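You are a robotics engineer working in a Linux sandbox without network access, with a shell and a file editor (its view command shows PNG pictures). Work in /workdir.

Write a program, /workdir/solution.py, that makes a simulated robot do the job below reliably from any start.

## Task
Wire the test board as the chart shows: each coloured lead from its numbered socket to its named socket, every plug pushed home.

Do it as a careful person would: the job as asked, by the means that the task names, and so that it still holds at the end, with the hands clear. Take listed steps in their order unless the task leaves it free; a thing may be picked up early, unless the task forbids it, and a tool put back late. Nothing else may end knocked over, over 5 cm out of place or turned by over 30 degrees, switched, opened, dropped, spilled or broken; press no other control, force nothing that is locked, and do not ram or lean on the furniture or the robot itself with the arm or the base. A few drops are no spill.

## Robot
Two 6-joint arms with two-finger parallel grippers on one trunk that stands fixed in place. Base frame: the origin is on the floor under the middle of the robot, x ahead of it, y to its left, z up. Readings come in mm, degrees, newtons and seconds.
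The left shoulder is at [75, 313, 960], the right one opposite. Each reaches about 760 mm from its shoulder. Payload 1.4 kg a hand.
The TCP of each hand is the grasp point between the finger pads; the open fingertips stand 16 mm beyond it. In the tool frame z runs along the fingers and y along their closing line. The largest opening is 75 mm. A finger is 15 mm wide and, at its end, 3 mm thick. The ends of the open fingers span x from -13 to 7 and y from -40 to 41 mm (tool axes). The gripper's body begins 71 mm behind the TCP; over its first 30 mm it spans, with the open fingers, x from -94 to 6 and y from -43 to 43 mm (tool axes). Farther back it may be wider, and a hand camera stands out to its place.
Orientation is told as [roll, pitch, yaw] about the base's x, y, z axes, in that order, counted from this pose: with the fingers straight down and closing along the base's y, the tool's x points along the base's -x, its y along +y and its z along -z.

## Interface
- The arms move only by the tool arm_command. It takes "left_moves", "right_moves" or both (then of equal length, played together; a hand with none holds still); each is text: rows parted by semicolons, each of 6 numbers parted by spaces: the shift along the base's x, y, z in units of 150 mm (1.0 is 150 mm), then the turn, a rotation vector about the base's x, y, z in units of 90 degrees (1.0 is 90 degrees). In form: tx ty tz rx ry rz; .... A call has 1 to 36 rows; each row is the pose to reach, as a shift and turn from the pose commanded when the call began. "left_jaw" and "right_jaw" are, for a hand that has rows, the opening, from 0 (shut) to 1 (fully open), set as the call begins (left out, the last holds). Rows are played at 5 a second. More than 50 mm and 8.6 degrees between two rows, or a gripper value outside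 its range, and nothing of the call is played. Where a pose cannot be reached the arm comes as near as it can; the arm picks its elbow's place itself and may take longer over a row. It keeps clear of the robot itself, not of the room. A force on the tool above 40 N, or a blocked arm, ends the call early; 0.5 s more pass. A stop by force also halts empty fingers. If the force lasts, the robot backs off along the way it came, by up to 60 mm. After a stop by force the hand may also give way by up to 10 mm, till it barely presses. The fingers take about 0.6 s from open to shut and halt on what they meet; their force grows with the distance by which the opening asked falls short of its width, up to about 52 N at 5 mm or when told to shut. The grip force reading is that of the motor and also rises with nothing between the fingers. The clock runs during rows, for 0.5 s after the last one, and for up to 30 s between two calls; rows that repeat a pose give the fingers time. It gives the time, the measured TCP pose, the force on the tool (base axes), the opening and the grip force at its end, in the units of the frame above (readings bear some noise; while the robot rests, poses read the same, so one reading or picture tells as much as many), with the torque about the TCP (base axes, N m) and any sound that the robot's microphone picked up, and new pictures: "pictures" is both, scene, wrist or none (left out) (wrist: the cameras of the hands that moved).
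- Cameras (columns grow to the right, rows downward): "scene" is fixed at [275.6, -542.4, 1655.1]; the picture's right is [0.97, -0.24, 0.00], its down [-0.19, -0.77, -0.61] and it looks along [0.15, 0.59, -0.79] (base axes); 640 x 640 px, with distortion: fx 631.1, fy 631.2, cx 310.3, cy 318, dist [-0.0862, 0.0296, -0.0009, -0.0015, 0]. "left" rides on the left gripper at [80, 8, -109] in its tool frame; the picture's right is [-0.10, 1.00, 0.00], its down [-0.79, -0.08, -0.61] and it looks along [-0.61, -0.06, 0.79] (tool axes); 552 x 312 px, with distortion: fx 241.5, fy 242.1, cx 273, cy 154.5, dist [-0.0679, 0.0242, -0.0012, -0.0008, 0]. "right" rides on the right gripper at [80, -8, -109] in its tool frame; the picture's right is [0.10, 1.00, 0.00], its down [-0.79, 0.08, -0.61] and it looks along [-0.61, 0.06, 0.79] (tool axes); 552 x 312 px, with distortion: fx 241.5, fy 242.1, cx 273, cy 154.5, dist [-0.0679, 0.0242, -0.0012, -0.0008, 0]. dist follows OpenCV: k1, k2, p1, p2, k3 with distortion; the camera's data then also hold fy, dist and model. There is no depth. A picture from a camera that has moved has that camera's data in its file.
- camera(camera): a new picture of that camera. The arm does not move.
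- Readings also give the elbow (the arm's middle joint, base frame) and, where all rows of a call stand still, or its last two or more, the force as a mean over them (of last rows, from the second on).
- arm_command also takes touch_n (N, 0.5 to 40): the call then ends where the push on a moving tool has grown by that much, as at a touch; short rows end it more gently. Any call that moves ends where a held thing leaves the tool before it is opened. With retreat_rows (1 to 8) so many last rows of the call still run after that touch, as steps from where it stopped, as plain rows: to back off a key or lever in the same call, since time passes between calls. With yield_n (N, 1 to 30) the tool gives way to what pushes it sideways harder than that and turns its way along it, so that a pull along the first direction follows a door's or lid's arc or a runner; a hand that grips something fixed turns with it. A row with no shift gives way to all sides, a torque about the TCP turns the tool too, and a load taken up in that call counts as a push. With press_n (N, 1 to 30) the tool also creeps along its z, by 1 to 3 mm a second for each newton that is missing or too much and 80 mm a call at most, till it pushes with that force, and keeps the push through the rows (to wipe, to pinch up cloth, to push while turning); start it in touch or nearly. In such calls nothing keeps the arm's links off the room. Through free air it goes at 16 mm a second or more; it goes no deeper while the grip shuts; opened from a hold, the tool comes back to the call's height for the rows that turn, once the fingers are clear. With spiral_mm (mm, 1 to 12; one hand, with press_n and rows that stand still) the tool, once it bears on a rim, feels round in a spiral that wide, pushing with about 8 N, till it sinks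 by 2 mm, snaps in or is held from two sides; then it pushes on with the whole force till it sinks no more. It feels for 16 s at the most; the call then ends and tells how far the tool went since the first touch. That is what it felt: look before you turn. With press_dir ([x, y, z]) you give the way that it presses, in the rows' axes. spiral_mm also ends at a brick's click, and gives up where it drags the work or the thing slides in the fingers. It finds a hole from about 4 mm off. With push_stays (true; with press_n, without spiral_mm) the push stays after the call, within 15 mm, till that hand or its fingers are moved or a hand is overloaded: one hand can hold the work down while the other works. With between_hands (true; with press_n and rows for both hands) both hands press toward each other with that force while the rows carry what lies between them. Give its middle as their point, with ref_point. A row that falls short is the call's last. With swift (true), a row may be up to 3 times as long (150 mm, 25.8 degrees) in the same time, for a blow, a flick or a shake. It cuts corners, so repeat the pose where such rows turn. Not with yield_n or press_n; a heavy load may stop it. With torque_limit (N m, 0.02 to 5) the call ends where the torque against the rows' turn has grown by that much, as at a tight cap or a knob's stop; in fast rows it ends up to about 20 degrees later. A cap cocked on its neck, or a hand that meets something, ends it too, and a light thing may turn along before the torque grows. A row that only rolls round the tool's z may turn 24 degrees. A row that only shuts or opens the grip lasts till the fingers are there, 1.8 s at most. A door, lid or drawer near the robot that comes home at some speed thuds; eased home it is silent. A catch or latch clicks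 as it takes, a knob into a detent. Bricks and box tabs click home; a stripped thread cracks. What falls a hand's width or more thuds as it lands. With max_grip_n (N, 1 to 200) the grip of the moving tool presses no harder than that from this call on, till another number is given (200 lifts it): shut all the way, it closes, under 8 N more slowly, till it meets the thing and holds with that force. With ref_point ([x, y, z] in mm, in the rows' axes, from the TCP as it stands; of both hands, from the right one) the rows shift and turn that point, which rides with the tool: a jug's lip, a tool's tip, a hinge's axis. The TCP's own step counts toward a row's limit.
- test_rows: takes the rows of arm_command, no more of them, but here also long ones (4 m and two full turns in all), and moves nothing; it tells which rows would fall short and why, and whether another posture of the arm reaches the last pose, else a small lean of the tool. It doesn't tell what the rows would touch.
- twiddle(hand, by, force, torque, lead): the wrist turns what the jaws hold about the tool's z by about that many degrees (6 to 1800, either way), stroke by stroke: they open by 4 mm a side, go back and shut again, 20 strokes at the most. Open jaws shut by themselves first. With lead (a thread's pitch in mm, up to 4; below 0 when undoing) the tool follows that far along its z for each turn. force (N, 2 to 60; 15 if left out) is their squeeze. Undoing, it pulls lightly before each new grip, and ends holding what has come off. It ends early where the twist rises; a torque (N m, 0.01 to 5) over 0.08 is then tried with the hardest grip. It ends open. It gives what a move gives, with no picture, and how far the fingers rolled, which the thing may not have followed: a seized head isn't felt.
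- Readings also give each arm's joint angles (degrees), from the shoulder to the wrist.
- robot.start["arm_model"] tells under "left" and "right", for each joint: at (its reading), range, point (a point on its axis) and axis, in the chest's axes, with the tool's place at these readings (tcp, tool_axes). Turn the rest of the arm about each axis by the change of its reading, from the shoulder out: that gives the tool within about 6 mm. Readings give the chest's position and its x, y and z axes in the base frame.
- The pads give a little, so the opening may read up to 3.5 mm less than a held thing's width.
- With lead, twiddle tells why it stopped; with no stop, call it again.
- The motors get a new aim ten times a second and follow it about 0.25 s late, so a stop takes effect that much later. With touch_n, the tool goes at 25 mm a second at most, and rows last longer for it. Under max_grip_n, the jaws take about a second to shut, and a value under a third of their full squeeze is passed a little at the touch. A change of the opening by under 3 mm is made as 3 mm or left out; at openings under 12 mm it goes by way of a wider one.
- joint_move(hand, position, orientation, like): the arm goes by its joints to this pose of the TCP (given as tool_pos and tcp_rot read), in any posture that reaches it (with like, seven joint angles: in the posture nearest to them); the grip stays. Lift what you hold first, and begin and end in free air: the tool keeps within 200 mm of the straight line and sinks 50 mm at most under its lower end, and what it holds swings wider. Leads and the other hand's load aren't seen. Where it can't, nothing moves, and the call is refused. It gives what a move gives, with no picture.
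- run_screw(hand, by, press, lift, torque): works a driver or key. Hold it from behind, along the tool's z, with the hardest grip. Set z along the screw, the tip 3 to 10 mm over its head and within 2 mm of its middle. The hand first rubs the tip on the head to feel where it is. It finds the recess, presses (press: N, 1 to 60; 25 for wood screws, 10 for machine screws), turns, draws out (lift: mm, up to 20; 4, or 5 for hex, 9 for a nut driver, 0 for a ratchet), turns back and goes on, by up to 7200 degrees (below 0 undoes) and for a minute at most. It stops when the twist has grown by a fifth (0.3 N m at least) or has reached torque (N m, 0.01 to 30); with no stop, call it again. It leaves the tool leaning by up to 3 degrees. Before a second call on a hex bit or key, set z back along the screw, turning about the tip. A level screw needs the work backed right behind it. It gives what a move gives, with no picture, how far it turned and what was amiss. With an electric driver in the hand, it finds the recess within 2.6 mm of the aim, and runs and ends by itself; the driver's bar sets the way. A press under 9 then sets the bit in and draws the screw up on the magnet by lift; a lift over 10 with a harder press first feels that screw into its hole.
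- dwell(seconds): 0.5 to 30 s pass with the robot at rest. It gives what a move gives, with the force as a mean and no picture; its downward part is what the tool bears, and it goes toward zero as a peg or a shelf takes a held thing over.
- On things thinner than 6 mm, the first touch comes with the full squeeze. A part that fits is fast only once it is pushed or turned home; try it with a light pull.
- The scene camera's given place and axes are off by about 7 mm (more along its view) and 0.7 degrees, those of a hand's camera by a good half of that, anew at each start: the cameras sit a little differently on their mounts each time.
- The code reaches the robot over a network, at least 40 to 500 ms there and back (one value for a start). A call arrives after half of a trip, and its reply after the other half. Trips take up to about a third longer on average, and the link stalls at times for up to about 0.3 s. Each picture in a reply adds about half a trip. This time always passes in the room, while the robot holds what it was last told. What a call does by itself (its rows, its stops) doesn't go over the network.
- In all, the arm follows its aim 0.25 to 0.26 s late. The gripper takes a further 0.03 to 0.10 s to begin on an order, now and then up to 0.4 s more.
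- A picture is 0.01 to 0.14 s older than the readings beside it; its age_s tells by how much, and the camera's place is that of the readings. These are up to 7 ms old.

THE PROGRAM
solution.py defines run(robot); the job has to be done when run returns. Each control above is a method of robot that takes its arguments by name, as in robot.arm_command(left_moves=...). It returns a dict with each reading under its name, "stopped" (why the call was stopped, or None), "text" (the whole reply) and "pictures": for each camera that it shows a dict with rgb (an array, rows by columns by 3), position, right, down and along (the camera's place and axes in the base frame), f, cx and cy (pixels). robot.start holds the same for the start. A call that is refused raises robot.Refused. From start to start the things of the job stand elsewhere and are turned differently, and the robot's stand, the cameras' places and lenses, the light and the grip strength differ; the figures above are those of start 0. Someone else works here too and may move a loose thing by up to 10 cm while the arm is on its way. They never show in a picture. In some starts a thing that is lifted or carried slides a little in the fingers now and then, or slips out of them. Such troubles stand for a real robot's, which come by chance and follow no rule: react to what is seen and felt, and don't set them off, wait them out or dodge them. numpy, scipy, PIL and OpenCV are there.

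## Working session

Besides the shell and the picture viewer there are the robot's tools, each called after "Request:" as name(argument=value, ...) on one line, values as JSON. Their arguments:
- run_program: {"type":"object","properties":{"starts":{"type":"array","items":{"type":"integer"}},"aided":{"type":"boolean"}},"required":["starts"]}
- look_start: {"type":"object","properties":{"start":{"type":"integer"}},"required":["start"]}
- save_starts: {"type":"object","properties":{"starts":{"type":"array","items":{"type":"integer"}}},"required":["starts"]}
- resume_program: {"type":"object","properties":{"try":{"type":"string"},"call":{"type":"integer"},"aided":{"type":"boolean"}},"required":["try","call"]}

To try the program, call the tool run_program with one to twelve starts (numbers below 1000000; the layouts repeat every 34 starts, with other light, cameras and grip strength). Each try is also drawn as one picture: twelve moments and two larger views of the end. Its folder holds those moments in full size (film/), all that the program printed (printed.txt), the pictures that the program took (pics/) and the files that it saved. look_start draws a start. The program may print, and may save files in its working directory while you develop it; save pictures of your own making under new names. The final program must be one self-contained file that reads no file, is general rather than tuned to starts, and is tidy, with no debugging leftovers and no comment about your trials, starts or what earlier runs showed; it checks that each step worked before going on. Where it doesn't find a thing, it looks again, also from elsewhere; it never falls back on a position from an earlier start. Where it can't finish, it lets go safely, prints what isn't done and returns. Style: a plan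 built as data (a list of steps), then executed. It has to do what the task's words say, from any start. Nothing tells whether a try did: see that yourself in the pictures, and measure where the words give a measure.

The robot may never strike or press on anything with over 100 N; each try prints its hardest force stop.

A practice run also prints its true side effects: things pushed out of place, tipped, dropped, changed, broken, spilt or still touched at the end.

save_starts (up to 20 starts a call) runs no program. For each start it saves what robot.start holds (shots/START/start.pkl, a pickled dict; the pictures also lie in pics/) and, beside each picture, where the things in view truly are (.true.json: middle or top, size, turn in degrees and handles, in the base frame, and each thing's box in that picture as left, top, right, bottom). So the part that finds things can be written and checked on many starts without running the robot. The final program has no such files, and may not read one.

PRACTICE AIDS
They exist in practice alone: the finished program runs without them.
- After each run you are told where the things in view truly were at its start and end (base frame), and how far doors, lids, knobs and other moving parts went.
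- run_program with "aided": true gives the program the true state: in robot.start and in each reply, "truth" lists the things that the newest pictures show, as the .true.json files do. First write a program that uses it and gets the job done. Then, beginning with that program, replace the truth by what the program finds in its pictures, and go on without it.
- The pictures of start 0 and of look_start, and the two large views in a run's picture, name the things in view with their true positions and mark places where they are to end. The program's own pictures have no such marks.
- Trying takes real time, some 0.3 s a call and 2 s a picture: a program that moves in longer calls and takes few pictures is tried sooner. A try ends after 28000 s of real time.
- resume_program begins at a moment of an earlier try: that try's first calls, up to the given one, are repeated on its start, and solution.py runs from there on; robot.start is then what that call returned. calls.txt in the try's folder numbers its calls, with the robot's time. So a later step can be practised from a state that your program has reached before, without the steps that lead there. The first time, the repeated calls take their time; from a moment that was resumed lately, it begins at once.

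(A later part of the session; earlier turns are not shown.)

```bash
cd /workdir && cat src/a_base.py src/d_motion.py
```

```text
"""Wires the test board as its chart shows.

Lengths are in mm, angles in degrees, forces in N, all in the robot's base frame unless told.
"""
import itertools
import time
from collections import namedtuple

import cv2
import numpy as np
from scipy.optimize import least_squares, linear_sum_assignment
from scipy.spatial.transform import Rotation
from scipy.special import ndtr

HANDS = ("left", "right")
SIDE = {"left": 1, "right": -1}
OTHER = {"left": "right", "right": "left"}
UP = np.array([0.0, 0.0, 1.0])
TABLE_Z = 740.0

Pose = namedtuple("Pose", "p R")


class Failed(Exception):
    """A step did not do what it should."""


# ---------------------------------------------------------------- geometry

def unit(v):
    v = np.asarray(v, float)
    return v / np.maximum(np.linalg.norm(v, axis=-1, keepdims=True), 1e-9)


def dist(a, b=0.0):
    return np.linalg.norm(np.asarray(a, float) - b, axis=-1)


def wrap(angle, period=360.0):
    return (angle + period / 2) % period - period / 2


def heading(v):
    return np.degrees(np.arctan2(v[1], v[0]))


def rx(a):
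    c, s = np.cos(np.radians(a)), np.sin(np.radians(a))
    return np.array([[1, 0, 0], [0, c, -s], [0, s, c]])


def ry(a):
    c, s = np.cos(np.radians(a)), np.sin(np.radians(a))
    return np.array([[c, 0, s], [0, 1, 0], [-s, 0, c]])


def rz(a):
    c, s = np.cos(np.radians(a)), np.sin(np.radians(a))
    return np.array([[c, -s, 0], [s, c, 0], [0, 0, 1]])


def rotvec(R):
    return Rotation.from_matrix(R).as_rotvec()


def rotmat(v):
    return Rotation.from_rotvec(v).as_matrix()


def angle_of(R):
    return np.degrees(np.arccos(np.clip((np.trace(R) - 1) / 2, -1, 1)))


def place(pose, points):
    """Points given in the frame of a pose, in the outer frame."""
    return pose.p + np.asarray(points, float) @ pose.R.T


def compose(a, b):
    return Pose(a.p + a.R @ b.p, a.R @ b.R)


def inverse(a):
    return Pose(-a.R.T @ a.p, a.R.T)


def shifted(pose, by):
    return Pose(pose.p + by, pose.R)


DOWN = np.diag([-1.0, 1.0, -1.0])


def pointing(yaw, tilt):
    """Tool axes with the fingers raised by tilt from straight down toward yaw, camera below."""
    return rz(yaw) @ ry(-tilt) @ DOWN


# ---------------------------------------------------------------- the arms

JOINT_RANGE = np.array([[-148, 173], [-88, 118], [14, 175], [-88, 88], [2, 178], [-118, 118]], float)
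JOINT_STIFFNESS = np.array([200.0, 400.0, 200.0, 15.0, 15.0, 15.0])  # N m per radian
UPPER_ARM, FOREARM, WRIST_DROP = 264.0, np.array([245.0, 0.0, 60.0]), 74.0
WRIST_TO_TCP = np.array([44.0, 0.0, 166.3])


def shoulder(hand):
    return np.array([60.0, 300.0 * SIDE[hand], 960.0])


def forward(hand, q):
    """The tool's pose, and each joint's axis and place, at joint angles q."""
    s = SIDE[hand]
    swing = rz(-s * q[0])
    p2 = shoulder(hand) + 20 * swing[:, 0]
    p3 = p2 + UPPER_ARM * (swing @ ry(q[1]))[:, 2]
    p4 = p3 + swing @ ry(q[1] + q[2] - 90) @ FOREARM
    r4 = swing @ ry(q[1] + q[2] + q[3] - 180)
    wrist = p4 - WRIST_DROP * r4[:, 2]
    r5 = r4 @ rx(s * (q[4] - 90))
    R = r5 @ rz(s * q[5]) @ DOWN
    axes = np.array([-s * UP, swing[:, 1], swing[:, 1], swing[:, 1], s * r4[:, 0], s * r5[:, 2]])
    return Pose(wrist + R @ WRIST_TO_TCP, R), axes, np.array([shoulder(hand), p2, p3, p4, wrist, wrist])


def joints(hand, pose):
    """Joint angles for a tool pose, and a number above 0 if it is too far away."""
    s = SIDE[hand]
    d = pose.p - pose.R @ WRIST_TO_TCP - shoulder(hand)
    azimuth = heading(d)
    m = rz(-azimuth) @ pose.R @ DOWN
    pitch = -np.arctan2(m[0, 2], m[2, 2])
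    lean, roll = np.degrees([-np.arcsin(np.clip(m[1, 2], -1, 1)), np.arctan2(m[1, 0], m[1, 1])])
    r = np.hypot(d[0], d[1]) - 20 - WRIST_DROP * np.sin(pitch)
    z = d[2] + WRIST_DROP * np.cos(pitch)
    fore = dist(FOREARM)
    cosine = (r * r + z * z - UPPER_ARM ** 2 - fore ** 2) / (2 * UPPER_ARM * fore)
    bend = np.arccos(np.clip(cosine, -1, 1))
    q2 = np.degrees(np.arctan2(r, z) - np.arctan2(fore * np.sin(bend), UPPER_ARM + fore * np.cos(bend)))
    q3 = np.degrees(bend + np.arctan2(FOREARM[2], FOREARM[0]))
    q = np.array([-s * azimuth, q2, q3, 180 - np.degrees(pitch) - q2 - q3, 90 + s * lean, s * roll])
    return q, max(cosine - 1, 0.0)


# ---------------------------------------------------------------- pictures

class View:
    """One picture with its camera."""

    def __init__(self, picture, pose, white=None):
        self.pose, self.white = pose, white
        self.rgb = np.asarray(picture["rgb"], np.float32)
        self.focal = np.array([picture["f"], picture.get("fy", picture["f"])], float)
        self.centre = np.array([picture["cx"], picture["cy"]], float)
        self.dist = np.asarray(picture.get("dist", np.zeros(5)), float)
        self.covered = np.zeros(self.rgb.shape[:2], np.uint8)

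    def pixels(self, points):
        """Where points show; those behind or far beside the camera land outside the picture."""
        c = (np.asarray(points, float) - self.pose.p) @ self.pose.R
        depth = np.maximum(c[..., 2], 1e-3)
        x, y = np.clip(c[..., 0] / depth, -2, 2), np.clip(c[..., 1] / depth, -2, 2)
        k1, k2, p1, p2, k3 = self.dist
        r2 = x * x + y * y
        gain = 1 + r2 * (k1 + r2 * (k2 + r2 * k3))
        u = x * gain + 2 * p1 * x * y + p2 * (r2 + 2 * x * x)
        v = y * gain + p1 * (r2 + 2 * y * y) + 2 * p2 * x * y
        return np.stack([u, v], -1) * self.focal + self.centre

    def rays(self, pixels):
        pixels = np.asarray(pixels, float)
        K = np.array([[self.focal[0], 0, self.centre[0]], [0, self.focal[1], self.centre[1]], [0, 0, 1]])
        flat = cv2.undistortPoints(pixels.reshape(-1, 1, 2), K, self.dist)[:, 0]
        return unit(np.c_[flat, np.ones(len(flat))] @ self.pose.R.T).reshape(pixels.shape[:-1] + (3,))

    def inside(self, pixels, margin=0.0):
        size = np.array(self.rgb.shape[1::-1])
        return ((pixels >= margin) & (pixels <= size - 1 - margin)).all(-1)

    def cover(self, corners):
        """Leaves out the part of the picture that a solid with these corners covers."""
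        cv2.fillConvexPoly(self.covered, cv2.convexHull(self.pixels(corners).round().astype(np.int32)), 1)

    def cover_box(self, frame, low, high):
        corners = place(frame, np.stack(np.meshgrid(*np.linspace(low, high, 7).T), -1).reshape(-1, 3))
        near = self.inside(self.pixels(corners), -100)
        if near.any():
            self.cover(corners[near])

    def shows(self, pixels):
        return self.inside(pixels, 1) & (self.sample(pixels, self.covered) == 0)

    def sample(self, pixels, image=None):
        image = self.rgb if image is None else image
        flat = np.asarray(pixels, np.float32).reshape(-1, 2)
        grid = np.zeros((len(flat) // 1024 + 1, 1024, 2), np.float32)
        grid.reshape(-1, 2)[:len(flat)] = flat
        values = cv2.remap(image, grid, None, cv2.INTER_LINEAR, borderMode=cv2.BORDER_REPLICATE)
        return values.reshape((-1,) + image.shape[2:])[:len(flat)].reshape(pixels.shape[:-1] + image.shape[2:])


# ---------------------------------------------------------------- motion

# Balls (x, y, z, radius) that cover the gripper in the tool's frame; a finger's y counts from its pad.
FINGER_BALLS = np.array([(-2, 1.5, 9, 7.5), (-6, 3, -4, 11), (-11, 6, -20, 16), (-14, 10, -44, 22), (-42, 8, -46, 17),
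                         (-72, 8, -58, 18)], float)
PALM_BALLS = np.array([(x, y, -82, 30) for x in (-18, -70) for y in (-22, 22)] +
                      [(-44, 0, -120, 35), (-44, 0, -166, 42), (92, 0, -120, 22), (55, 0, -112, 12), (20, 0, -110, 15)], float)
WORLD = Pose(np.zeros(3), np.eye(3))
FURNITURE = {"table": (WORLD, (-500, -2000, 0), (2000, 2000, TABLE_Z)), "stand": (WORLD, (-500, -480, 840), (150, 480, 900))}
CLEAR = 25.0


def between(hand, start, goal, part, by_joints):
    if by_joints:
        first, last = joints(hand, start)[0], joints(hand, goal)[0]
        return forward(hand, first + (last - first) * part)[0]
    return Pose(start.p + (goal.p - start.p) * part, rotmat(rotvec(goal.R @ start.R.T) * part) @ start.R)


def gap(first, second):
    return (dist(first[:, None, :3], second[:, :3]) - first[:, 3:] - second[:, 3]).min()


class Arm:
    """What is known of one arm: its joint offsets, its flex under its weight, its camera's mount, its load."""

    def __init__(self, hand):
        self.hand = hand
        self.offset, self.flex = np.zeros(6), np.zeros(6)
        self.mount = self.seen_mount = self.white = None
        self.hanging = np.zeros(3)  # from the fingers to the free end of a lead

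    def balls(self, pose, width):
        """Balls that cover the arm and the lead that hangs from it."""
        _, axes, (_, upper, elbow, fore, wrist, _) = forward(self.hand, joints(self.hand, pose)[0])
        motor = SIDE[self.hand] * axes[4]
        finger = FINGER_BALLS + [0, width / 2, 0, 0]
        gripper = np.r_[finger, finger * [1, -1, 1, 1], PALM_BALLS]
        parts = np.linspace(0, 1, 6)[:, None]
        links = np.r_[upper + parts[1:] * (elbow - upper), elbow + parts * (fore - elbow),
                      [(fore + wrist) / 2 + 35 * motor, wrist + 68 * motor]]
        lead = pose.p + np.arange(dist(self.hanging), 70, -30)[:, None] * unit(self.hanging)
        return np.r_[np.c_[place(pose, gripper[:, :3]), gripper[:, 3]], np.c_[links, [48] * 5 + [53] * 5 + [50, 50, 44]],
                     np.c_[lead, np.full(len(lead), 15)]]

    def slip(self, q):
        """How far the joints truly are beyond their readings."""
        tool, axes, places = forward(self.hand, q)
        lever = (axes * np.cross(place(tool, [0, 0, -120]) - places, -UP)).sum(1)
        return self.offset + self.flex * lever / 300

    def true(self, read):
        q = joints(self.hand, read)[0]
        return forward(self.hand, q + self.slip(q))[0]

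    def command(self, pose):
        q = joints(self.hand, pose)[0]
        return forward(self.hand, q - self.slip(q - self.offset))[0]

    def room(self, *poses):
        """The least room left to a joint's limit at these poses; below 0 if one is out of reach."""
        least = np.inf
        for pose in poses:
            q, excess = joints(self.hand, pose)
            q = q - self.offset
            least = min(least, (q - JOINT_RANGE[:, 0]).min(), (JOINT_RANGE[:, 1] - q).min(), -50 * excess or np.inf)
        return least


class Arms:
    """Drives both arms. Poses given and returned are true ones, as far as the arms' errors are known."""

    def __init__(self, robot):
        self.robot = robot
        self.readings = dict(robot.start)
        self.arm = {hand: Arm(hand) for hand in HANDS}
        self.sent = {hand: self.read(hand) for hand in HANDS}
        self.boxes = dict(FURNITURE)
        self.slack = lambda poses: np.inf  # of whatever ties the hands
        self.chance = np.random.default_rng(0)

    def read(self, hand):
        turn = Rotation.from_euler("xyz", self.readings[hand + "_tcp_rot"], degrees=True)
        return Pose(np.array(self.readings[hand + "_tool_pos"], float), turn.as_matrix() @ DOWN)

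    def pose(self, hand):
        return self.arm[hand].true(self.read(hand))

    def aim(self, hand):
        return self.arm[hand].true(self.sent[hand])

    def width(self, hand):
        return self.readings[hand + "_gripper_width"]

    def look(self, hand):
        reply = self.robot.camera(camera=hand)
        self.readings.update(reply)
        picture, arm = reply["pictures"][hand], self.arm[hand]
        if arm.mount is None:
            camera = Pose(np.array(picture["position"], float),
                          np.array([picture["right"], picture["down"], picture["along"]], float).T)
            arm.mount = arm.seen_mount = fit_mount([picture], compose(inverse(self.read(hand)), camera))
        view = View(picture, compose(self.pose(hand), arm.mount), arm.white)
        view.covered = hand_mask(view, self.pose(hand), self.width(hand))
        return view

    def play(self, paths, opening=None, **options):
        """Runs rows of poses, one list for each moving hand; tells whether all were played."""
        paths = {hand: [self.arm[hand].command(pose) for pose in path] for hand, path in paths.items()}
        for first in range(0, len(next(iter(paths.values()))), 24):
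            request = {}
            for hand, path in paths.items():
                start = self.sent[hand]
                rows = [np.r_[(pose.p - start.p) / 150, rotvec(pose.R @ start.R.T) / (np.pi / 2)]
                        for pose in path[first:first + 24]]
                request[hand + "_moves"] = "; ".join(" ".join(f"{v:.5f}" for v in row) for row in rows)
                if opening and hand in opening and first == 0:
                    request[hand + "_jaw"] = min(opening[hand] / OPEN, 1.0)
            reply = self.robot.arm_command(**request, **options)
            self.readings.update(reply)
            short = reply["stopped"] or "out of reach" in reply["text"]
            for hand, path in paths.items():
                self.sent[hand] = self.read(hand) if short else path[first:first + 24][-1]
            if short:
                return False
        return True

    def move(self, goals, by_joints=False, step=40.0, rest=0, **options):
        """Takes hands to their goals along a straight line, or evenly in their joints."""
        count = 1
        while True:
            paths = {hand: [between(hand, self.aim(hand), goal, k / count, by_joints) for k in range(count + 1)]
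                     for hand, goal in goals.items()}
            excess = max(max(dist(b.p, a.p) / step, angle_of(b.R @ a.R.T) / min(7.5, step / 5))
                         for path in paths.values() for a, b in zip(path, path[1:]))
            if excess <= 1:
                return self.play({hand: path[1:] + path[-1:] * rest for hand, path in paths.items()}, **options)
            count = max(count + 1, int(count * excess))

    def margin(self, poses, nearer=None):
        """The room that is left, in mm, if hands stood at these poses: to joint limits, things and each other.

        nearer tells by how much the hands may come nearer than usual to a named box, or to each other.
        """
        nearer = nearer or {}
        least = min(4 * self.arm[hand].room(pose) for hand, pose in poses.items())
        if least < 0:
            return least - 100
        both = {hand: poses[hand] if hand in poses else self.aim(hand) for hand in HANDS}
        least = min(least, self.slack(both))
        balls = {hand: self.arm[hand].balls(both[hand], self.width(hand)) for hand in HANDS}
        moved = np.concatenate([balls[hand] for hand in poses])
        for name, (frame, low, high) in self.boxes.items():
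            local = (moved[:, :3] - frame.p) @ frame.R
            least = min(least, (dist(local, np.clip(local, low, high)) - moved[:, 3]).min() + nearer.get(name, 0))
        return min(least, gap(*balls.values()) + nearer.get("hands", 0))

    def travel(self, goals, step=40.0, **nearer):
        """Takes hands to their goals round all obstacles."""
        def margin(poses):
            return self.margin(poses, nearer)

        def way(first, last):
            """Whether the straight way (False) or that by joints (True) is free; None if neither is."""
            length = max(dist(first[h].p, last[h].p) + 3 * angle_of(first[h].R @ last[h].R.T) for h in goals)
            parts = sorted(np.linspace(0, 1, int(length / 25) + 3), key=lambda part: abs(part - 0.5))
            for by_joints in (False, True):
                if all(margin({h: between(h, first[h], last[h], part, by_joints) for h in goals}) > need for part in parts):
                    return by_joints
            return None

        def detours():
            yield []
            for rise in (60, 120, 200):
                yield [{hand: shifted(poses[hand], rise * UP) for hand in goals} for poses in (start, goals)]
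            for size in np.linspace(0.2, 2.0, 600):
                yield [{hand: Pose(middle.p + size * self.chance.normal([0, 30 * SIDE[hand], 20], 60),
                                   rotmat(self.chance.normal(0, 0.2 * size, 3)) @ middle.R)
                        for hand in goals for middle in [between(hand, start[hand], goals[hand], part, True)]}
                       for part in np.sort(self.chance.random(self.chance.integers(1, 3)))]

        start = {hand: self.aim(hand) for hand in goals}
        need = min(CLEAR, margin(start) - 4, margin(goals) - 4)
        if margin(goals) < 0:
            raise Failed("a pose is out of reach")
        for stops in detours():
            legs = list(zip([start] + stops, stops + [goals]))
            if all(margin(stop) > need for stop in stops) and all(way(*leg) is not None for leg in legs):
                if not all(self.move(leg[1], way(*leg), step, 2 * (leg[1] is goals)) for leg in legs):
                    raise Failed("an arm was stopped on its way")
                return
        raise Failed("no free way was found")

    def best(self, options, enough=CLEAR, **nearer):
        """Of options in order of liking, each a list of hand poses, the first with enough room, else the roomiest."""
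        most, choice = 0.0, None
        for option in options:
            least = np.inf
            for poses in option:
                least = min(least, self.margin(poses, nearer))
                if least <= most:
                    break
            if least > most:
                most, choice = least, option
            if most >= enough:
                break
        if choice is None:
            raise Failed("no pose with room enough was found")
        return choice

    def wait(self, seconds):
        self.readings.update(self.robot.dwell(seconds=seconds))

    def grip(self, hand, width, force=200, rows=4):
        self.play({hand: [self.aim(hand)] * rows}, opening={hand: width}, max_grip_n=force)
        return self.width(hand)

    def settle(self, hand, goal, within=0.6, tries=4):
        """Works against the joints' friction and sag until the tool reads at its goal."""
        for _ in range(tries):
            here, aim = self.pose(hand), self.aim(hand)
            if dist(goal.p, here.p) < within and angle_of(goal.R @ here.R.T) < 2 * within:
                break
            turn = rotmat(0.7 * rotvec(goal.R @ here.R.T))
            self.move({hand: Pose(aim.p + 0.9 * (goal.p - here.p), turn @ aim.R)}, rest=2)
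```

```bash
cd /workdir && sed -n 1,380p src/f_job.py
```

```text
# ---------------------------------------------------------------- holding a plug
# A hold is the plug's pose in the tool's frame. The plugging hand holds a plug by its neck, the helper by its
# front, so that one can pass it to the other. A hold by the rear only serves to pass it to the helper.

PAD_CORNERS = np.array([(5.5, 0, -15), (5.5, 0, 16), (-8, 0, 16), (-13, 0, 6), (-26.5, 0, -14.5)])
PAD = np.concatenate([np.linspace(a, b, 30) for a, b in zip(PAD_CORNERS, PAD_CORNERS[1:])])
PAD_MIDDLE = np.array([-2.5, 0.0, 11.0])
GRIP_FORCE = 30.0
WIDE_SIDE, NARROW_SIDE = (14.3, 16.3), (12.4, 14.3)  # the opening that is read
WIDTHS = {"neck": WIDE_SIDE, "rear": (12.4, 21.0), "front": (8.5, 16.3)}


def hold_by(part, slant, depth):
    """The hold with the plug's tip slanted from the fingers toward the camera, and the fingertips depth past its axis."""
    tip = ry(slant) @ UP
    R = np.c_[[0, 1, 0], np.cross(tip, [0, 1, 0]), tip]
    past, along = PAD @ R[:, 1] * np.sign(slant), PAD @ tip
    axis = past.max() - depth
    near = np.abs(past - axis) < 3
    shoulder = along[near].min() + 5 if part == "front" else along[near].max() + 10
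    return Pose(R @ [0, axis * np.sign(slant), shoulder], R)


def slant_of(hold):
    return np.degrees(np.arctan2(hold.R[0, 2], hold.R[2, 2]))


def squared(hold):
    """A hold as the shut fingers make it: the plug midway between them and flat against their pads."""
    tip = unit(hold.R[:, 2] * [1, 0, 1])
    wide = np.array([0.0, np.sign(hold.R[1, 0]), 0.0])
    return Pose(hold.p * [1, 0, 1], np.c_[wide, np.cross(tip, wide), tip])


def grasp_of(plug, hold, flip=0):
    """The tool pose that has a plug, or that plug turned by flip about its axis, in a hold."""
    return compose(Pose(plug.p, plug.R @ rz(flip)), inverse(hold))


HOLDS = {"neck": hold_by("neck", 50, 8), "front": hold_by("front", 88, 6)}


# ---------------------------------------------------------------- the job's state

BOARD_BOX = ((WOOD[0, 0], WOOD[0, 1], -15.0), (WOOD[1, 0], WOOD[1, 1], 55.0))
UPRIGHT = np.array([[0.0, 1.0, 0.0], [1.0, 0.0, 0.0], [0.0, 0.0, -1.0]])  # a seated plug's axes in the board's frame
CABLE_LENGTH, BEND_RADIUS = 309.0, 18.0


class Job:
    """The bench as it was found, and how far the work has got."""

    def __init__(self, arms):
        self.arms = arms
        self.board = self.chart = self.leads = None
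        self.views = []  # pictures of the table
        self.grips = {}  # for each hand that holds the lead in work: by which part of a plug
        self.holds = {}  # and how
        self.lead = None  # the lead in work
        self.seated = set()
        arms.slack = self.slack

    def set_board(self, board):
        self.board = board
        self.arms.boxes["board"] = (board, *BOARD_BOX)

    def set_chart(self, chart):
        self.chart = chart
        self.arms.boxes["chart"] = (chart, *CHART_CARD)

    def board_in(self, view):
        """The board as a picture shows it, if clearly, which takes out what is left of that arm's errors."""
        seen, support = fit_board(view, self.board, 2.0)
        return seen if support > 30 else self.board

    def plug_at(self, socket):
        return compose(self.board, Pose(mouth(socket), UPRIGHT))

    def ends_in(self, lead):
        return [socket for socket in (lead.named, lead.numbered) if socket in self.seated]

    def over_board(self, point, margin=0.0):
        x, y, _ = place(inverse(self.board), point)
        return WOOD[0, 0] - margin < x < WOOD[1, 0] + margin and abs(y) < WOOD[1, 1] + margin

    def plug_of(self, hand):
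        return compose(self.arms.pose(hand), self.holds[hand])

    def slack(self, poses):
        """How much of the cable is to spare with the hands at these poses."""
        ends = [compose(poses[hand], hold) for hand, hold in self.holds.items()]
        ends += [self.plug_at(socket) for socket in self.ends_in(self.lead)] if ends else []
        if len(ends) < 2:
            return np.inf
        span = place(ends[1], BOOT_END * UP) - place(ends[0], BOOT_END * UP)
        bends = np.arccos(np.clip([-ends[0].R[:, 2] @ unit(span), ends[1].R[:, 2] @ unit(span)], -1, 1))
        return CABLE_LENGTH - dist(span) - BEND_RADIUS * (bends - np.sin(bends)).sum()

    def has_plug(self, hand, part):
        low, high = WIDTHS[part]
        return low < self.arms.width(hand) < high

    def check_grips(self):
        for hand, part in self.grips.items():
            if not self.has_plug(hand, part):
                raise Failed(f"the plug has slipped in the {hand} hand")

    def move(self, goals, **options):
        if not self.arms.move(goals, **options):
            raise Failed("a move was stopped")
        self.check_grips()

    def travel(self, goals, step=30.0, **nearer):
        self.arms.travel(goals, step, **nearer)
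        self.check_grips()

    def take(self, hand, part, plug):
        """Shuts a hand on a plug, and tells whether it has it."""
        hold = squared(compose(inverse(self.arms.pose(hand)), plug))
        width = self.arms.grip(hand, 0.0, GRIP_FORCE, 7)
        if self.has_plug(hand, part):
            on_edge = NARROW_SIDE[0] < width < NARROW_SIDE[1]
            self.grips[hand], self.holds[hand] = part, Pose(hold.p, hold.R @ rz(90 * on_edge))
        return hand in self.grips

    def let_go(self, hand, width=34.0, back=0.0):
        self.grips.pop(hand, None)
        self.holds.pop(hand, None)
        self.arms.arm[hand].hanging = np.zeros(3)
        self.arms.grip(hand, width)
        ways = [shifted(backed(self.arms.aim(hand), back * share), up * UP) for share in (1, 0.75, 0.5) for up in (0, 20, 40)]
        ways = [pose for pose in ways if back and self.arms.arm[hand].room(pose) > 2]
        if ways:
            self.arms.move({hand: ways[0]}, step=18)

    def watch(self, hand, **doubts):
        """Looks how the plug sits in a hand; gives the picture."""
        view = self.arms.look(hand)
        plug = held_plug(view, self.arms.pose(hand), self.holds[hand], **doubts)
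        if plug.support < 15:
            raise Failed("the plug is not where it was in the fingers")
        self.holds[hand] = plug.pose
        return view


def backed(pose, by):
    return shifted(pose, -by * pose.R[:, 2])


def turned(pose, angle, about):
    """A pose swung about the vertical through a point."""
    return Pose(about + rz(angle) @ (pose.p - about), rz(angle) @ pose.R)


def facing(hand, point, turn, tilt, roll=0.0):
    """A tool pose at a point, its fingers turned by turn from straight away from the shoulder, toward the other arm."""
    return Pose(np.array(point, float), pointing(heading(point - shoulder(hand)) - SIDE[hand] * turn, tilt) @ rz(roll))


def liked(options):
    """Options that begin with their cost, the cheapest first and without it."""
    return [rest for _, *rest in sorted(options, key=lambda option: option[0])]


def strain(arms, hand, pose):
    """A cost for a pose: how near it is to the joints' limits, and how far from where the arm is."""
    room = arms.arm[hand].room(pose)
    if room < 3:
        return np.inf
    return 2 * max(25 - room, 0) + dist(joints(hand, pose)[0], joints(hand, arms.aim(hand))[0]) / 8


def reach_in(job, hand, grasp, by):
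    """Goes the last of the way to a grasp, from by before it, allowing for the arm's sag."""
    arms = job.arms
    job.move({hand: shifted(grasp, arms.aim(hand).p - arms.pose(hand).p)}, step=by / 3, rest=2)
    arms.settle(hand, grasp, 1.0, 2)


# ---------------------------------------------------------------- picking a lead off the table

BESIDE_BOARD = [(-130, 250), (20, 250), (170, 250)]
ON_BOARD = [(70, 80), (-90, 80)]
FARTHER_OFF = [(-130, 380), (40, 380), (200, 330), (110, 140), (0, 0), (-130, 140)]


def table_view(job, hand, target, distance):
    view = look_down(job.arms, hand, np.r_[target[:2], TABLE_Z], distance)
    view.cover_box(job.chart, CHART_CARD[0], np.r_[0, CHART_CARD[1][1:]])
    return view


def scan_table(job, places):
    """Takes pictures of places beside the board's middle, on both sides."""
    job.views = []
    for hand in HANDS:
        for x, y in places:
            job.views.append(table_view(job, hand, place(job.board, [x, SIDE[hand] * y, 0]), 300))
        job.arms.travel({hand: HOME[hand]})


def nearer_hand(job, point):
    return "left" if point[1] > job.board.p[1] / 2 else "right"


def plugs_about(job, view, colour, middle, half, on_board):
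    """The plugs of one colour that lie about a place: on the table, and if asked for, on the board."""
    plugs = [plug for plug in lying_plugs(view, colour, middle, half, TABLE_Z)
             if not job.over_board(place(plug.pose, PLUG_MIDDLE), -5)]
    for z in (BOARD_Z, BOARD_Z + SOCKET_Z) if on_board else ():
        plugs += [plug for plug in lying_plugs(view, colour, middle, half, z, rough=True) if job.over_board(plug.pose.p, 20)]
    return sorted(plugs, key=lambda plug: -plug.support)


def find_lying(job, colour):
    """The plugs of a lead, as they lie now; looks all over the table and the board if they aren't where they were."""
    for places in (None, BESIDE_BOARD + ON_BOARD, FARTHER_OFF):
        if places:
            scan_table(job, places)
        seen = [plug for view in job.views for plug in plugs_about(job, view, colour, place(job.board, [30, 0, 0]), (330, 480), places)]
        for point in [plug.pose.p for plug in sorted(seen, key=lambda plug: -plug.support)[:2]]:
            hand = nearer_hand(job, point)
            job.arms.travel({OTHER[hand]: HOME[OTHER[hand]]})
            view = table_view(job, hand, point, 240)
            plugs = plugs_about(job, view, colour, point, (150, 150), False) or plugs_about(job, view, colour, point, (150, 150), True)
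            if plugs:
                return [plug.pose for plug in plugs[:2]]
    raise Failed("it was not found")


def level(plug):
    """A lying plug's pose made exactly flat, its y up."""
    tip = unit(plug.R[:, 2] * [1, 1, 0])
    return plug_at(place(plug, PLUG_MIDDLE), tip, np.cross(UP, tip))


def table_grasp(plug, part, slant, skew):
    """The tool pose that takes a lying plug, with the fingers turned by skew from square to it."""
    grasp = grasp_of(level(plug), hold_by(part, slant, 4.5), 180 * (slant > 0))
    return turned(grasp, skew, place(grasp, PAD_MIDDLE))


def leeway(job, plug):
    """How much nearer than usual the fingers come to things at a lying plug."""
    return dict(table=20, board=70 if job.over_board(plug.p, 25) else 20, stand=10)


def plan_pick(job, hand, plugs, part):
    """Which plug to take and how, or None; a hold by the front needs fingers that are nearly square to the plug."""
    exact = part == "front"
    slants = (-65, -75, -60, -85, 90, 100, 110, 80) + (() if exact else (-55, -50, -44, 120, 130, 136))
    skews = (0, 6, -6, 12, -12) if exact else (0, 12, -12, 24, -24, 35, -35, 42, -42)
    ways = liked((3 * slants.index(slant) + abs(skew) + 2 * k + 30 * job.over_board(plug.p, 25), plug, slant, skew)
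                 for k, plug in enumerate(plugs) for slant in slants for skew in skews)
    most, choice = 0.0, None
    for way in ways:
        grasp = table_grasp(way[0], part, *way[1:])
        room = min(job.arms.margin({hand: pose}, leeway(job, way[0])) for pose in (grasp, above(grasp)))
        if room > most:
            most, choice = room, way
        if most > 16:
            break
    return choice


def above(grasp):
    return shifted(backed(grasp, 35), 20 * UP)


def grip_lying(job, hand, colour, part, plug, slant, skew):
    """Takes a plug where it lies."""
    arms = job.arms
    arms.grip(hand, 30.0 + abs(skew) / 3, rows=1)
    arms.travel({hand: above(table_grasp(plug, part, slant, skew))}, **leeway(job, plug))
    for doubt in (7, 2):
        closer = plug_near(arms.look(hand), plug, colour, doubt, 5.0 * job.over_board(plug.p, 5))
        if not closer:
            raise Failed("it is not where it was seen")
        plug = closer.pose
        grasp = table_grasp(plug, part, slant, skew)
        if doubt > 2:
            job.move({hand: shifted(grasp, 18 * UP)}, step=20, rest=3)
    arms.settle(hand, shifted(grasp, 18 * UP), 1.0, 1)
    reach_in(job, hand, grasp, 18)
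    if not job.take(hand, part, turned(plug, skew, place(grasp, PAD_MIDDLE))):
        raise Failed("its plug was missed")


def bring_nearer(job, hand, colour, plugs):
    """Moves a plug to where the hand can take it squarely; gives the plugs as they lie then."""
    arms, way = job.arms, plan_pick(job, hand, plugs, "rear")
    if not way:
        raise Failed("it is out of reach")
    grip_lying(job, hand, colour, "rear", *way)
    start, plug = arms.aim(hand), job.plug_of(hand)
    options = []
    for x, y, turn in itertools.product((-20, 20, -60), (260, 300), range(-60, 61, 15)):
        laid = Pose(place(job.board, [x, SIDE[hand] * y, -8]), rz(turn) @ plug.R)
        options.append((abs(turn) + strain(arms, hand, table_grasp(laid, "front", -65, 0)), grasp_of(laid, job.holds[hand])))
    goal = arms.best(([{hand: pose}] for pose, in liked(options)), enough=16, table=20, board=15)[0][hand]
    job.move({hand: shifted(start, 40 * UP)}, step=15)
    job.travel({hand: shifted(goal, 40 * UP)}, step=20, board=30)
    job.move({hand: shifted(goal, 2 * UP)}, step=12, rest=1)
    job.let_go(hand, back=50)
    return [plug.pose for plug in plugs_about(job, table_view(job, hand, goal.p, 240), colour, goal.p, (150, 150), False)[:2]]


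def hoist(job, hand):
    """Lifts a lead straight up, and shakes off any other that has caught on it."""
    arms, start = job.arms, job.arms.aim(hand)
    job.move({hand: shifted(start, 60 * UP)}, step=12)
    for z, nearest in ((1000.0, 260.0), (1260.0, 380.0)):
        tops = [start.p + share * (shoulder(hand) - start.p) for share in (0, 0.1, 0.2, -0.2, 0.3, -0.4)]
        tops = [np.array([max(x, nearest), y, z]) for x, y, _ in tops]
        job.travel(*arms.best([{hand: pose}] for top in tops for pose in easy_on_cable(job, hand, top, -UP)[:3]), step=25, board=30)
    strokes = [(0, 0, 25), (0, 0, -22)] * 3 + [(0, 20, 20), (0, -20, -18)] * 2 + [(0, 0, 0)] * 3
    arms.play({hand: [shifted(arms.aim(hand), stroke) for stroke in strokes]}, swift=True)
    job.check_grips()
    arms.arm[hand].hanging = -LEAD_LENGTH * UP


def pick_up(job, lead, plugging):
    """Takes a lead by one plug: the helper by its front, or the plugging hand as it can."""
    plugs = find_lying(job, lead.colour)
    near = plugging if job.over_board(plugs[0].p, 25) else nearer_hand(job, plugs[0].p)
    parts = {plugging: "rear", OTHER[plugging]: "front"}
    for hand in (near, OTHER[near]):
        way = plan_pick(job, hand, plugs, parts[hand])
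        if way:
            break
    else:
        hand = nearer_hand(job, plugs[0].p)
        way = plan_pick(job, hand, bring_nearer(job, hand, lead.colour, plugs), parts[hand])
        if not way:
            raise Failed("it could not be brought within reach")
    job.arms.travel({OTHER[hand]: HOME[OTHER[hand]]})
    grip_lying(job, hand, lead.colour, parts[hand], *way)
    hoist(job, hand)


def put_down(job, hand):
    """Lays what a hand holds of a lead on the table, or on the board if its other end is plugged in."""
    arms, s, anchors = job.arms, SIDE[hand], job.ends_in(job.lead)
    job.grips.pop(hand, None)
    if anchors:
        stops = [place(job.board, [-70, mouth(anchors[0])[1] + s * 40, 110])]
    else:
        stops = [np.r_[max(job.board.p[0], 400), job.board.p[1] + s * y, z] for y, z in ((340, 1160), (290, 950), (240, 810))]
    for count, stop in enumerate(stops):
        arms.arm[hand].hanging = -LEAD_LENGTH * UP * (count == 0 and not anchors)
        arms.travel(*arms.best([{hand: pose}] for pose in easy_on_cable(job, hand, stop, [0, s, -1])), step=25)
    job.let_go(hand, back=60)


# ---------------------------------------------------------------- passing a plug from hand to hand

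LEAD_LENGTH = 365.0  # from the fingers to the plug that hangs from them
STAGE_Z = 1320.0


def stage(job, holder):
    """Where the lead is hung from: between the arms, high over the board."""
    return np.array([420.0, SIDE[holder] * 30.0, STAGE_Z])


def bend(job, hand, pose, way):
    """How far the cable has to bend, from a hand at this pose, to run a given way."""
    return np.degrees(np.arccos(np.clip(-pose.R @ job.holds[hand].R[:, 2] @ unit(way), -1, 1)))


def easy_on_cable(job, hand, point, way, turns=range(-60, 61, 20)):
    """Poses of a hand at a point, first the easy ones in which its cable leaves the given way."""
    poses = [facing(hand, point, *angles) for angles in itertools.product(turns, (20, 40, 60, 80, 95, 110), range(-180, 180, 30))]
    costs = [(strain(job.arms, hand, pose) + bend(job, hand, pose, way) / 2, pose) for pose in poses]
    return [pose for pose, in liked(option for option in costs if option[0] < np.inf)]


def meeting(job, taker, part, points, tail):
```

```bash
cd /workdir && sed -n 380,720p src/f_job.py; cat src/g_plan.py
```

```text
def meeting(job, taker, part, points, tail):
    """Poses of both hands in which the taker has the giver's plug at one of some points, its cable leaving about toward tail."""
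    arms, giver = job.arms, OTHER[taker]
    given, wanted = job.holds[giver], HOLDS[part]
    flips = [flip for flip in (0, 180) if (given.R @ rz(flip))[2, 1] * wanted.R[2, 1] < 0.3]
    axes = [rz(azimuth) @ ry(180 + lean) @ rz(roll) for lean in range(0, 181, 15) for roll in range(0, 360, 15)
            for azimuth in (range(0, 360, 30) if lean % 180 else (0,))]
    options = []
    for rank, point in enumerate(points):
        for R in axes:
            plug = Pose(point, R)
            hold = grasp_of(plug, given)
            if hold.R[:, 2] @ (point - shoulder(giver)) > 0 and arms.arm[giver].room(hold) > 3:
                cost = 3 * rank + np.degrees(np.arccos(np.clip(-R[:, 2] @ tail, -1, 1))) / 2 + strain(arms, giver, hold)
                options += [(cost + strain(arms, taker, grasp), hold, grasp) for flip in flips for grasp in [grasp_of(plug, wanted, flip)]]
        if sum(option[0] < 80 for option in options) > 20:
            break
    return arms.best(([{giver: hold, taker: backed(grasp, by)} for by in (0, 70)]
                      for hold, grasp in liked(option for option in options if option[0] < np.inf)), hands=40)[0]


def hand_over(job, colour, taker, part, points, tail):
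    """One hand takes the plug that the other holds, which then lets go."""
    arms, giver = job.arms, OTHER[taker]
    job.watch(giver, across=1.5, along=3.0, slant=8.0)
    arms.grip(taker, 30.0, rows=1)
    poses = meeting(job, taker, part, points, tail)
    job.travel({giver: poses[giver], taker: backed(poses[taker], 70)}, step=25)
    job.watch(giver, slant=4.0)
    for shift in (0.0, 2.0, 4.0):
        plug = job.plug_of(giver)
        flip = min((0, 180), key=lambda flip: angle_of(grasp_of(plug, HOLDS[part], flip).R @ poses[taker].R.T))
        for doubt, depth, by in ((14, 4.0, 25), (3, 2.0, 0)):
            seen = plug_near(arms.look(taker), plug, colour, doubt, depth, 2.0)
            if not seen:
                raise Failed("the plug was not seen in the other hand")
            plug = seen.pose
            grasp = grasp_of(backed(plug, shift if part == "neck" else -shift), HOLDS[part], flip)
            if by:
                job.move({taker: backed(grasp, by)}, step=20, rest=3)
        reach_in(job, taker, grasp, 25)
        if job.take(taker, part, plug):
            hanging = arms.arm[giver].hanging
            job.let_go(giver, back=70)
            arms.arm[taker].hanging = hanging
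            return job.check_grips()
        job.let_go(taker, 30.0, back=60)
    raise Failed("the plug could not be handed over")


def give_to_helper(job, lead, plugging):
    top = stage(job, plugging)
    hand_over(job, lead.colour, OTHER[plugging], "front", [top * [1, 0, 1] - [x, 0, z] for z in (60, 120) for x in (0, 40)], -UP)


def take_from_helper(job, lead, plugging):
    anchor, s = job.plug_at(lead.named).p, SIDE[plugging]
    points = [anchor + [x, y, z] for x in (-100, -60, -140, -20) for y in range(-160, 161, 40) for z in (190, 160, 130)]
    points = sorted((point for point in points if dist(point, anchor) < 240), key=lambda point: dist(point, [440, 20 * s, 1000]))
    hand_over(job, lead.colour, plugging, "neck", points[:12], UP)
    job.travel({OTHER[plugging]: HOME[OTHER[plugging]]})


# ---------------------------------------------------------------- catching the hanging end

def hanging_grasps(job, hand, plug):
    """Tool poses that take a hanging plug by its neck, each after its cost."""
    return [(strain(job.arms, hand, grasp), grasp) for flip in (0, 180) for grasp in [grasp_of(plug, HOLDS["neck"], flip)]]


def hanging_end(job, holder, pose):
    """How the free plug of a lead without kinks would hang from a hand at this pose."""
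    upper = compose(pose, job.holds[holder])
    tail = -upper.R[:, 2]
    angle = np.radians(bend(job, holder, pose, -UP))
    wide = rotmat(angle * unit(np.cross(tail, -UP))) @ upper.R[:, 0]
    droop = BEND_RADIUS * (unit(tail * [1, 1, 0]) * (1 - np.cos(angle)) + (angle - np.sin(angle)) * UP)
    return plug_at(place(upper, BOOT_END * UP) + droop - (CABLE_LENGTH + 10) * UP, -UP, wide)


def hang_lead(job, hand):
    """The helper hangs the lead where the plugging hand can best take its other plug; gives that plug's likely pose."""
    arms, holder = job.arms, OTHER[hand]
    options = []
    for rank, pose in enumerate(easy_on_cable(job, holder, stage(job, holder), -UP, range(-60, 81, 15))[:60]):
        options += [(cost + rank / 2, pose, grasp) for cost, grasp in hanging_grasps(job, hand, hanging_end(job, holder, pose))]
    poses = arms.best([{holder: pose, hand: backed(grasp, 120)}] for pose, grasp in liked(options))[0]
    job.travel(poses)
    return hanging_end(job, holder, poses[holder]), heading(poses[hand].R[:, 2])


def face_hanging(job, hand, middle, yaws, back):
    """Turns a hand's camera on a place in the air, along one of these headings; gives that heading."""
    poses = (Pose(middle - R @ [-3, 0, back], R) for tilt in (70, 80, 58) for yaw in yaws for R in [pointing(yaw, tilt)])
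    goal = job.arms.best([{hand: pose}] for pose in poses)[0]
    job.travel(goal)
    return heading(goal[hand].R[:, 2])


def still_plug(job, hand, colour, middle, half):
    """Watches a hanging plug until it has stopped swinging; gives the last picture and the plug, or None for it."""
    sights = []
    for count in range(14):
        view = job.arms.look(hand)
        plug = hanging_plug(view, colour, middle, half)
        if not plug:
            break
        sights.append(unit(place(plug.pose, PLUG_MIDDLE) - view.pose.p))
        if count % 2 == 0:
            time.sleep(job.arms.chance.uniform(0, 0.4))
        elif dist(*sights[-2:]) * dist(plug.pose.p, view.pose.p) < 1.2:
            break
        else:
            job.arms.wait(5.0)
    return view, plug


def find_hanging(job, hand, colour, guess, sureness, half, yaw):
    """Finds a hanging plug from two sides, and how sure its roll is; the hand ends facing it about along yaw."""
    middle, turns = place(guess, PLUG_MIDDLE), SIDE[hand] * np.array([40, -40, 28, -28, 55, -55])
    for attempt in range(3):
        first_yaw = face_hanging(job, hand, middle, yaw + np.roll(turns, -attempt), 55 + half)
        view, first = still_plug(job, hand, colour, middle, half)
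        if first:
            near = place(first.pose, PLUG_MIDDLE)
            yaws = [yaw + turn for turn in (0, 10, -10, 20, -20, 35, -35) if abs(wrap(yaw + turn - first_yaw)) > 24]
            face_hanging(job, hand, near, yaws, 60)
            views = [view, job.arms.look(hand)]
            second = hanging_plug(views[1], colour, near, 25)
            if second:
                return plug_from(views, [first.pose, second.pose], guess.R[:, 0], sureness)
        half += 20
    raise Failed("the hanging plug was not found")


def line_up(job, hand, plug):
    """Has the helper turn and shift the hanging lead, if need be, so that the plug can be taken.

    Gives where the plug should be then, the pose to take it in, and whether it was moved.
    """
    arms, holder = job.arms, OTHER[hand]
    top, options = arms.aim(holder), []
    for swing, x, y in itertools.product(range(-120, 121, 10), (0, 50, -40), (0, 50, -50)):
        by = np.array([x, y, 15.0 if top.p[2] < STAGE_Z + 5 else -15.0]) * any((swing, x, y))
        pose, moved = (shifted(turned(thing, swing, top.p), by) for thing in (top, plug))
        cost = strain(arms, holder, pose) + dist(by) / 5 + 30 * by.any()
        options += [(cost + more, pose, moved, grasp, by.any()) for more, grasp in hanging_grasps(job, hand, moved)]
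    options = liked(option for option in options if option[0] < np.inf)
    arms.arm[holder].hanging = np.zeros(3)
    poses = arms.best([{holder: pose, hand: backed(grasp, by)} for by in (0, 60)] for pose, _, grasp, _ in options)[0]
    _, moved, grasp, changed = next(option for option in options if option[0] is poses[holder])
    arms.arm[holder].hanging = place(plug, PLUG_MIDDLE) - top.p
    if changed:
        job.travel({holder: poses[holder], hand: backed(poses[hand], 100)}, step=20, hands=15)
        arms.arm[holder].hanging = place(moved, PLUG_MIDDLE) - poses[holder].p
    return moved, poses[hand], changed


def catch(job, lead, hand):
    """The plugging hand takes the plug that hangs from the helper, across the wide side of its neck."""
    arms, holder = job.arms, OTHER[hand]
    arms.arm[holder].hanging = -LEAD_LENGTH * UP
    arms.grip(hand, 40.0, rows=1)
    plug, yaw = hang_lead(job, hand)
    sureness, half = 2.0, 60
    for _ in range(7):
        plug, sureness = find_hanging(job, hand, lead.colour, plug, min(sureness, 6.0), half, yaw)
        plug, grasp, changed = line_up(job, hand, plug)
        yaw, half = heading(grasp.R[:, 2]), 30
        if changed:
            continue
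        job.travel({hand: backed(grasp, 60)}, hands=25)
        job.move({hand: backed(grasp, 28)}, step=20, rest=3)
        closer = plug_near(arms.look(hand), plug, lead.colour, 6, 1.0)
        if closer:
            grasp, plug = compose(compose(closer.pose, inverse(plug)), grasp), closer.pose
            reach_in(job, hand, grasp, 28)
            if job.take(hand, "neck", plug):
                arms.arm[holder].hanging = np.zeros(3)
                return job.move({holder: shifted(arms.aim(holder), -50 * UP)})
            if NARROW_SIDE[0] < arms.width(hand) < NARROW_SIDE[1]:
                plug, sureness = Pose(plug.p, plug.R @ rz(90)), 6.0
        job.let_go(hand, 40.0, back=60)
    raise Failed("the hanging plug could not be taken")


# ---------------------------------------------------------------- plugging in

TIP_LENGTH = TIP_END[2]


def pressing(hand, pose, force):
    """The aim that makes the soft joints put this force on the fingertips without giving way."""
    q = joints(hand, pose)[0]
    tool, axes, places = forward(hand, q)
    torque = (axes * np.cross(place(tool, [-6, 0, 12]) - places, force)).sum(1) / 1000
    return forward(hand, q + np.degrees(torque / JOINT_STIFFNESS))[0]


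def tool_for(board, tip, hold):
    """The tool pose that has the held plug upright, the end of its tip at this point of the board."""
    return grasp_of(compose(board, Pose(tip + TIP_LENGTH * UP, UPRIGHT)), hold, 180 * (hold.R[1, 0] < 0))


def carry(job, hand, poses):
    """Takes the plugging hand to the first of its poses; the helper, if it holds the lead, stays within reach of them all."""
    arms, helper, goals = job.arms, OTHER[hand], {hand: poses[0]}
    if helper in job.grips:
        offsets = [(-40, 60, 250), (-40, 110, 220), (0, 110, 220), (-60, 160, 180), (-20, 190, 160), (-90, 190, 140)]
        points = [poses[-1].p + [x, SIDE[helper] * y, z] for x, y, z in offsets]
        goals[helper] = arms.best(([{helper: other, hand: pose} for pose in poses] for point in points
                                   for other in easy_on_cable(job, helper, point, poses[0].p + 60 * UP - point)[:8]),
                                  enough=min(CLEAR, 4 * arms.arm[hand].room(*poses)) - 1, board=100, stand=25)[0][helper]
    job.travel(goals, step=25, board=30, stand=25)


def tip_from(job, hand, board, hole):
    """Where the end of the held plug is, from a socket's opening in the board's axes."""
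    return place(compose(inverse(board), job.plug_of(hand)), TIP_LENGTH * UP) - hole


def feel_for_opening(job, hand, board, hole, span):
    """Sets the tip down short of an opening and nudges it forward; tells whether it has sunk in."""
    arms, level = job.arms, -np.inf
    goal = tool_for(board, hole + [-span, 0, 3], job.holds[hand])
    arms.settle(hand, goal, 0.7, 2)
    aim = shifted(arms.aim(hand), goal.p - arms.pose(hand).p - 3 * UP)
    for _ in range(int(2 * span) + 5):
        job.move({hand: pressing(hand, aim, -2.5 * UP)}, rest=1)
        tip = tip_from(job, hand, board, hole)
        level = max(level, tip[2])
        if tip[2] < min(level - 1.8, -1.0):
            return True
        if tip[0] > span + 1:
            break
        aim = shifted(aim, board.R @ [1.3, -0.5 * tip[1], 0])
    return False


def push_home(job, hand):
    """Pushes a plug on, deeper and harder while keeping it from jamming sideways; tells whether it snapped home."""
    arms, start, deeper, force = job.arms, job.arms.pose(hand), 2.0, 7.0
    while deeper < 18 and force < 38:
        job.move({hand: pressing(hand, shifted(start, -deeper * UP), -force * UP)}, step=20, rest=2)
        if "snap" in arms.readings["text"]:
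            job.move({hand: pressing(hand, shifted(start, -7 * UP), -2 * UP)}, step=20, rest=1)
            return True
        sideways = np.clip(np.dot(arms.readings[hand + "_contact_force"], job.board.R[:, 0]), -6, 6)
        deeper, force = deeper + 1.6 + 0.2 * sideways, force + 2.4 - 0.3 * sideways
    job.move({hand: shifted(start, -2 * UP)}, step=20)
    return False


def clear_socket(job, hand, board, hole):
    """Sweeps any cable off a socket with the plug's tip."""
    for start, end in (((-13, 0), (13, 0)), ((0, -14), (0, 14))):
        low, high = ([tool_for(board, hole + [*at, z], job.holds[hand]) for at in (start, end)] for z in (1.5, 12))
        job.move({hand: high[0]}, step=15)
        job.arms.settle(hand, low[0], 0.7, 2)
        job.move({hand: shifted(job.arms.aim(hand), low[1].p - low[0].p)}, step=6, rest=1)
        job.move({hand: high[1]}, step=15)


def plug_in(job, lead, hand):
    """Finds the lead's next socket with the tip, pushes the plug home and lets go of it."""
    socket = lead.numbered if lead.named in job.seated else lead.named
    arms, hole, board = job.arms, mouth(socket), job.board
    carry(job, hand, [tool_for(board, hole + z * UP, job.holds[hand]) for z in (45, -TIP_LENGTH)])
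    for span, doubt in ((3.5, 1.5), (5.0, 3.0), (6.5, 5.0)):
        job.move({hand: tool_for(board, hole + 15 * UP, job.holds[hand])}, step=12, rest=2)
        board = job.board_in(job.watch(hand, across=1.0, along=3.0, slant=doubt))
        if feel_for_opening(job, hand, board, hole, span) and push_home(job, hand):
            job.seated.add(socket)
            job.let_go(hand, 28.0, back=80)
            return check_socket(job, hand, lead, socket)
        job.move({hand: shifted(arms.pose(hand), 14 * UP)}, step=8)
        clear_socket(job, hand, board, hole)
    raise Failed("its plug did not go home")


# ---------------------------------------------------------------- plugs that are in

def seen_in(job, view, colour, socket):
    """The plug that a picture shows in a socket, and how far it stands above home; None if it shows none."""
    board = job.board_in(view)
    home = compose(board, Pose(mouth(socket), UPRIGHT))
    plug = plug_near(view, home, colour, 3.0, 0.5, 2.0)
    return plug and (plug.pose, place(inverse(board), plug.pose.p)[2] - SOCKET_Z)


def check_socket(job, hand, lead, socket):
    seen_in(job, job.arms.look(hand), lead.colour, socket)


def grip_seated(job, lead, hand, socket):
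    arms, plug = job.arms, job.plug_at(socket)
    arms.grip(hand, 28.0, rows=1)
    grasp = grasp_of(plug, HOLDS["neck"])
    arms.travel({hand: backed(grasp, 90)}, board=30, stand=25)
    job.move({hand: backed(grasp, 40)}, step=20, rest=3)
    seen = seen_in(job, arms.look(hand), lead.colour, socket)
    if not seen:
        job.seated.discard(socket)
        raise Failed("its plug is no longer in its socket")
    reach_in(job, hand, grasp_of(seen[0], HOLDS["neck"]), 40)
    if not job.take(hand, "neck", seen[0]):
        raise Failed("its plug was missed")


def pull_out(job, lead, hand):
    """Takes a lead that is in at one end only out again, to begin anew with it."""
    arms, socket = job.arms, job.ends_in(lead)[0]
    arms.travel({OTHER[hand]: HOME[OTHER[hand]]})
    grip_seated(job, lead, hand, socket)
    start = arms.pose(hand)
    for higher, force in zip(np.arange(2, 22, 2), np.arange(3, 33, 3)):
        job.move({hand: pressing(hand, shifted(start, higher * UP), force * UP)}, step=15, rest=2)
        if dist(arms.pose(hand).p, start.p) > 16 + force:
            break
    job.seated.discard(socket)
    job.move({hand: shifted(start, 30 * UP)}, step=20)
    hoist(job, hand)


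# ---------------------------------------------------------------- the plan

# A step is due when so many ends of its lead are plugged in, and just these hands hold it.
Step = namedtuple("Step", "action lead hand ends holders")

FAILURES_PER_LEAD = 9


def plugging_hand(job, lead):
    """The hand that reaches a lead's sockets better."""
    def cost(hand):
        poses = [tool_for(job.board, mouth(socket) + z * UP, HOLDS["neck"]) for socket in (lead.named, lead.numbered) for z in (-10, 45)]
        return np.mean([abs(pose.p[1] - shoulder(hand)[1]) for pose in poses]) + 20 * max(15 - job.arms.arm[hand].room(*poses), 0)

    return min(HANDS, key=cost)


def make_plan(job):
    """The steps for all leads, from the ends of the board toward its middle."""
    plan = []
    for lead in sorted(job.leads, key=lambda lead: -abs(mouth(lead.named)[1]) - abs(mouth(lead.numbered)[1])):
        hand = plugging_hand(job, lead)
        helper = OTHER[hand]
        plan += [Step(pick_up, lead, hand, 0, set()),
                 Step(give_to_helper, lead, hand, 0, {hand}),
                 Step(catch, lead, hand, 0, {helper}),
                 Step(plug_in, lead, hand, 0, {hand, helper}),
                 Step(take_from_helper, lead, hand, 1, {helper}),
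                 Step(plug_in, lead, hand, 1, {hand}),
                 Step(pull_out, lead, hand, 1, set())]
    return plan


def regroup(job, plugging, let_all_go):
    """After a failure: backs the hands off, and frees those that have no good hold."""
    arms = job.arms
    for hand in (plugging, OTHER[plugging]):
        if hand in job.grips and (let_all_go or not job.has_plug(hand, job.grips[hand])):
            if arms.width(hand) > 1.5 and OTHER[hand] not in job.grips:
                try:
                    put_down(job, hand)
                except Failed:
                    pass
            job.let_go(hand)
        elif hand not in job.grips:
            job.let_go(hand)
    for hand in HANDS:
        if hand not in job.grips:
            withdraw(job, hand)


def withdraw(job, hand):
    """Takes an empty hand home, first back out of any tight place."""
    arms = job.arms
    for _ in range(4):
        here = arms.aim(hand)
        if arms.margin({hand: here}) > 15:
            break
        ways = [shifted(backed(here, back), up * UP) for back, up in ((40, 0), (30, 25), (0, 40), (15, -30))]
        arms.move({hand: max(ways, key=lambda pose: arms.margin({hand: pose}))}, step=15)
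    try:
        arms.travel({hand: HOME[hand]})
    except Failed:
        pass


def execute(job, plan):
    """Runs whichever step is due first, until none is."""
    failures = {lead: [] for lead in job.leads}
    while True:
        step = next((step for step in plan if len(failures[step.lead]) < FAILURES_PER_LEAD
                     and (step.ends, step.holders) == (len(job.ends_in(step.lead)), set(job.grips))), None)
        if step is None:
            return
        job.lead = step.lead
        try:
            step.action(job, step.lead, step.hand)
        except Failed as reason:
            print(f"{step.lead.colour} lead: {reason}")
            failed = failures[step.lead]
            failed.append(step)
            regroup(job, step.hand, failed[-2:] == [step, step] or len(failed) == FAILURES_PER_LEAD)


def run(robot):
    job = Job(Arms(robot))
    job.set_board(survey(job.arms))
    chart, job.leads = study_chart(job.arms, job.board)
    job.set_chart(chart)
    scan_table(job, BESIDE_BOARD)
    execute(job, make_plan(job))
    for hand in HANDS:
        withdraw(job, hand)
    for lead in job.leads:
        if len(job.ends_in(lead)) < 2:
            print(f"not done: the {lead.colour} lead")
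```

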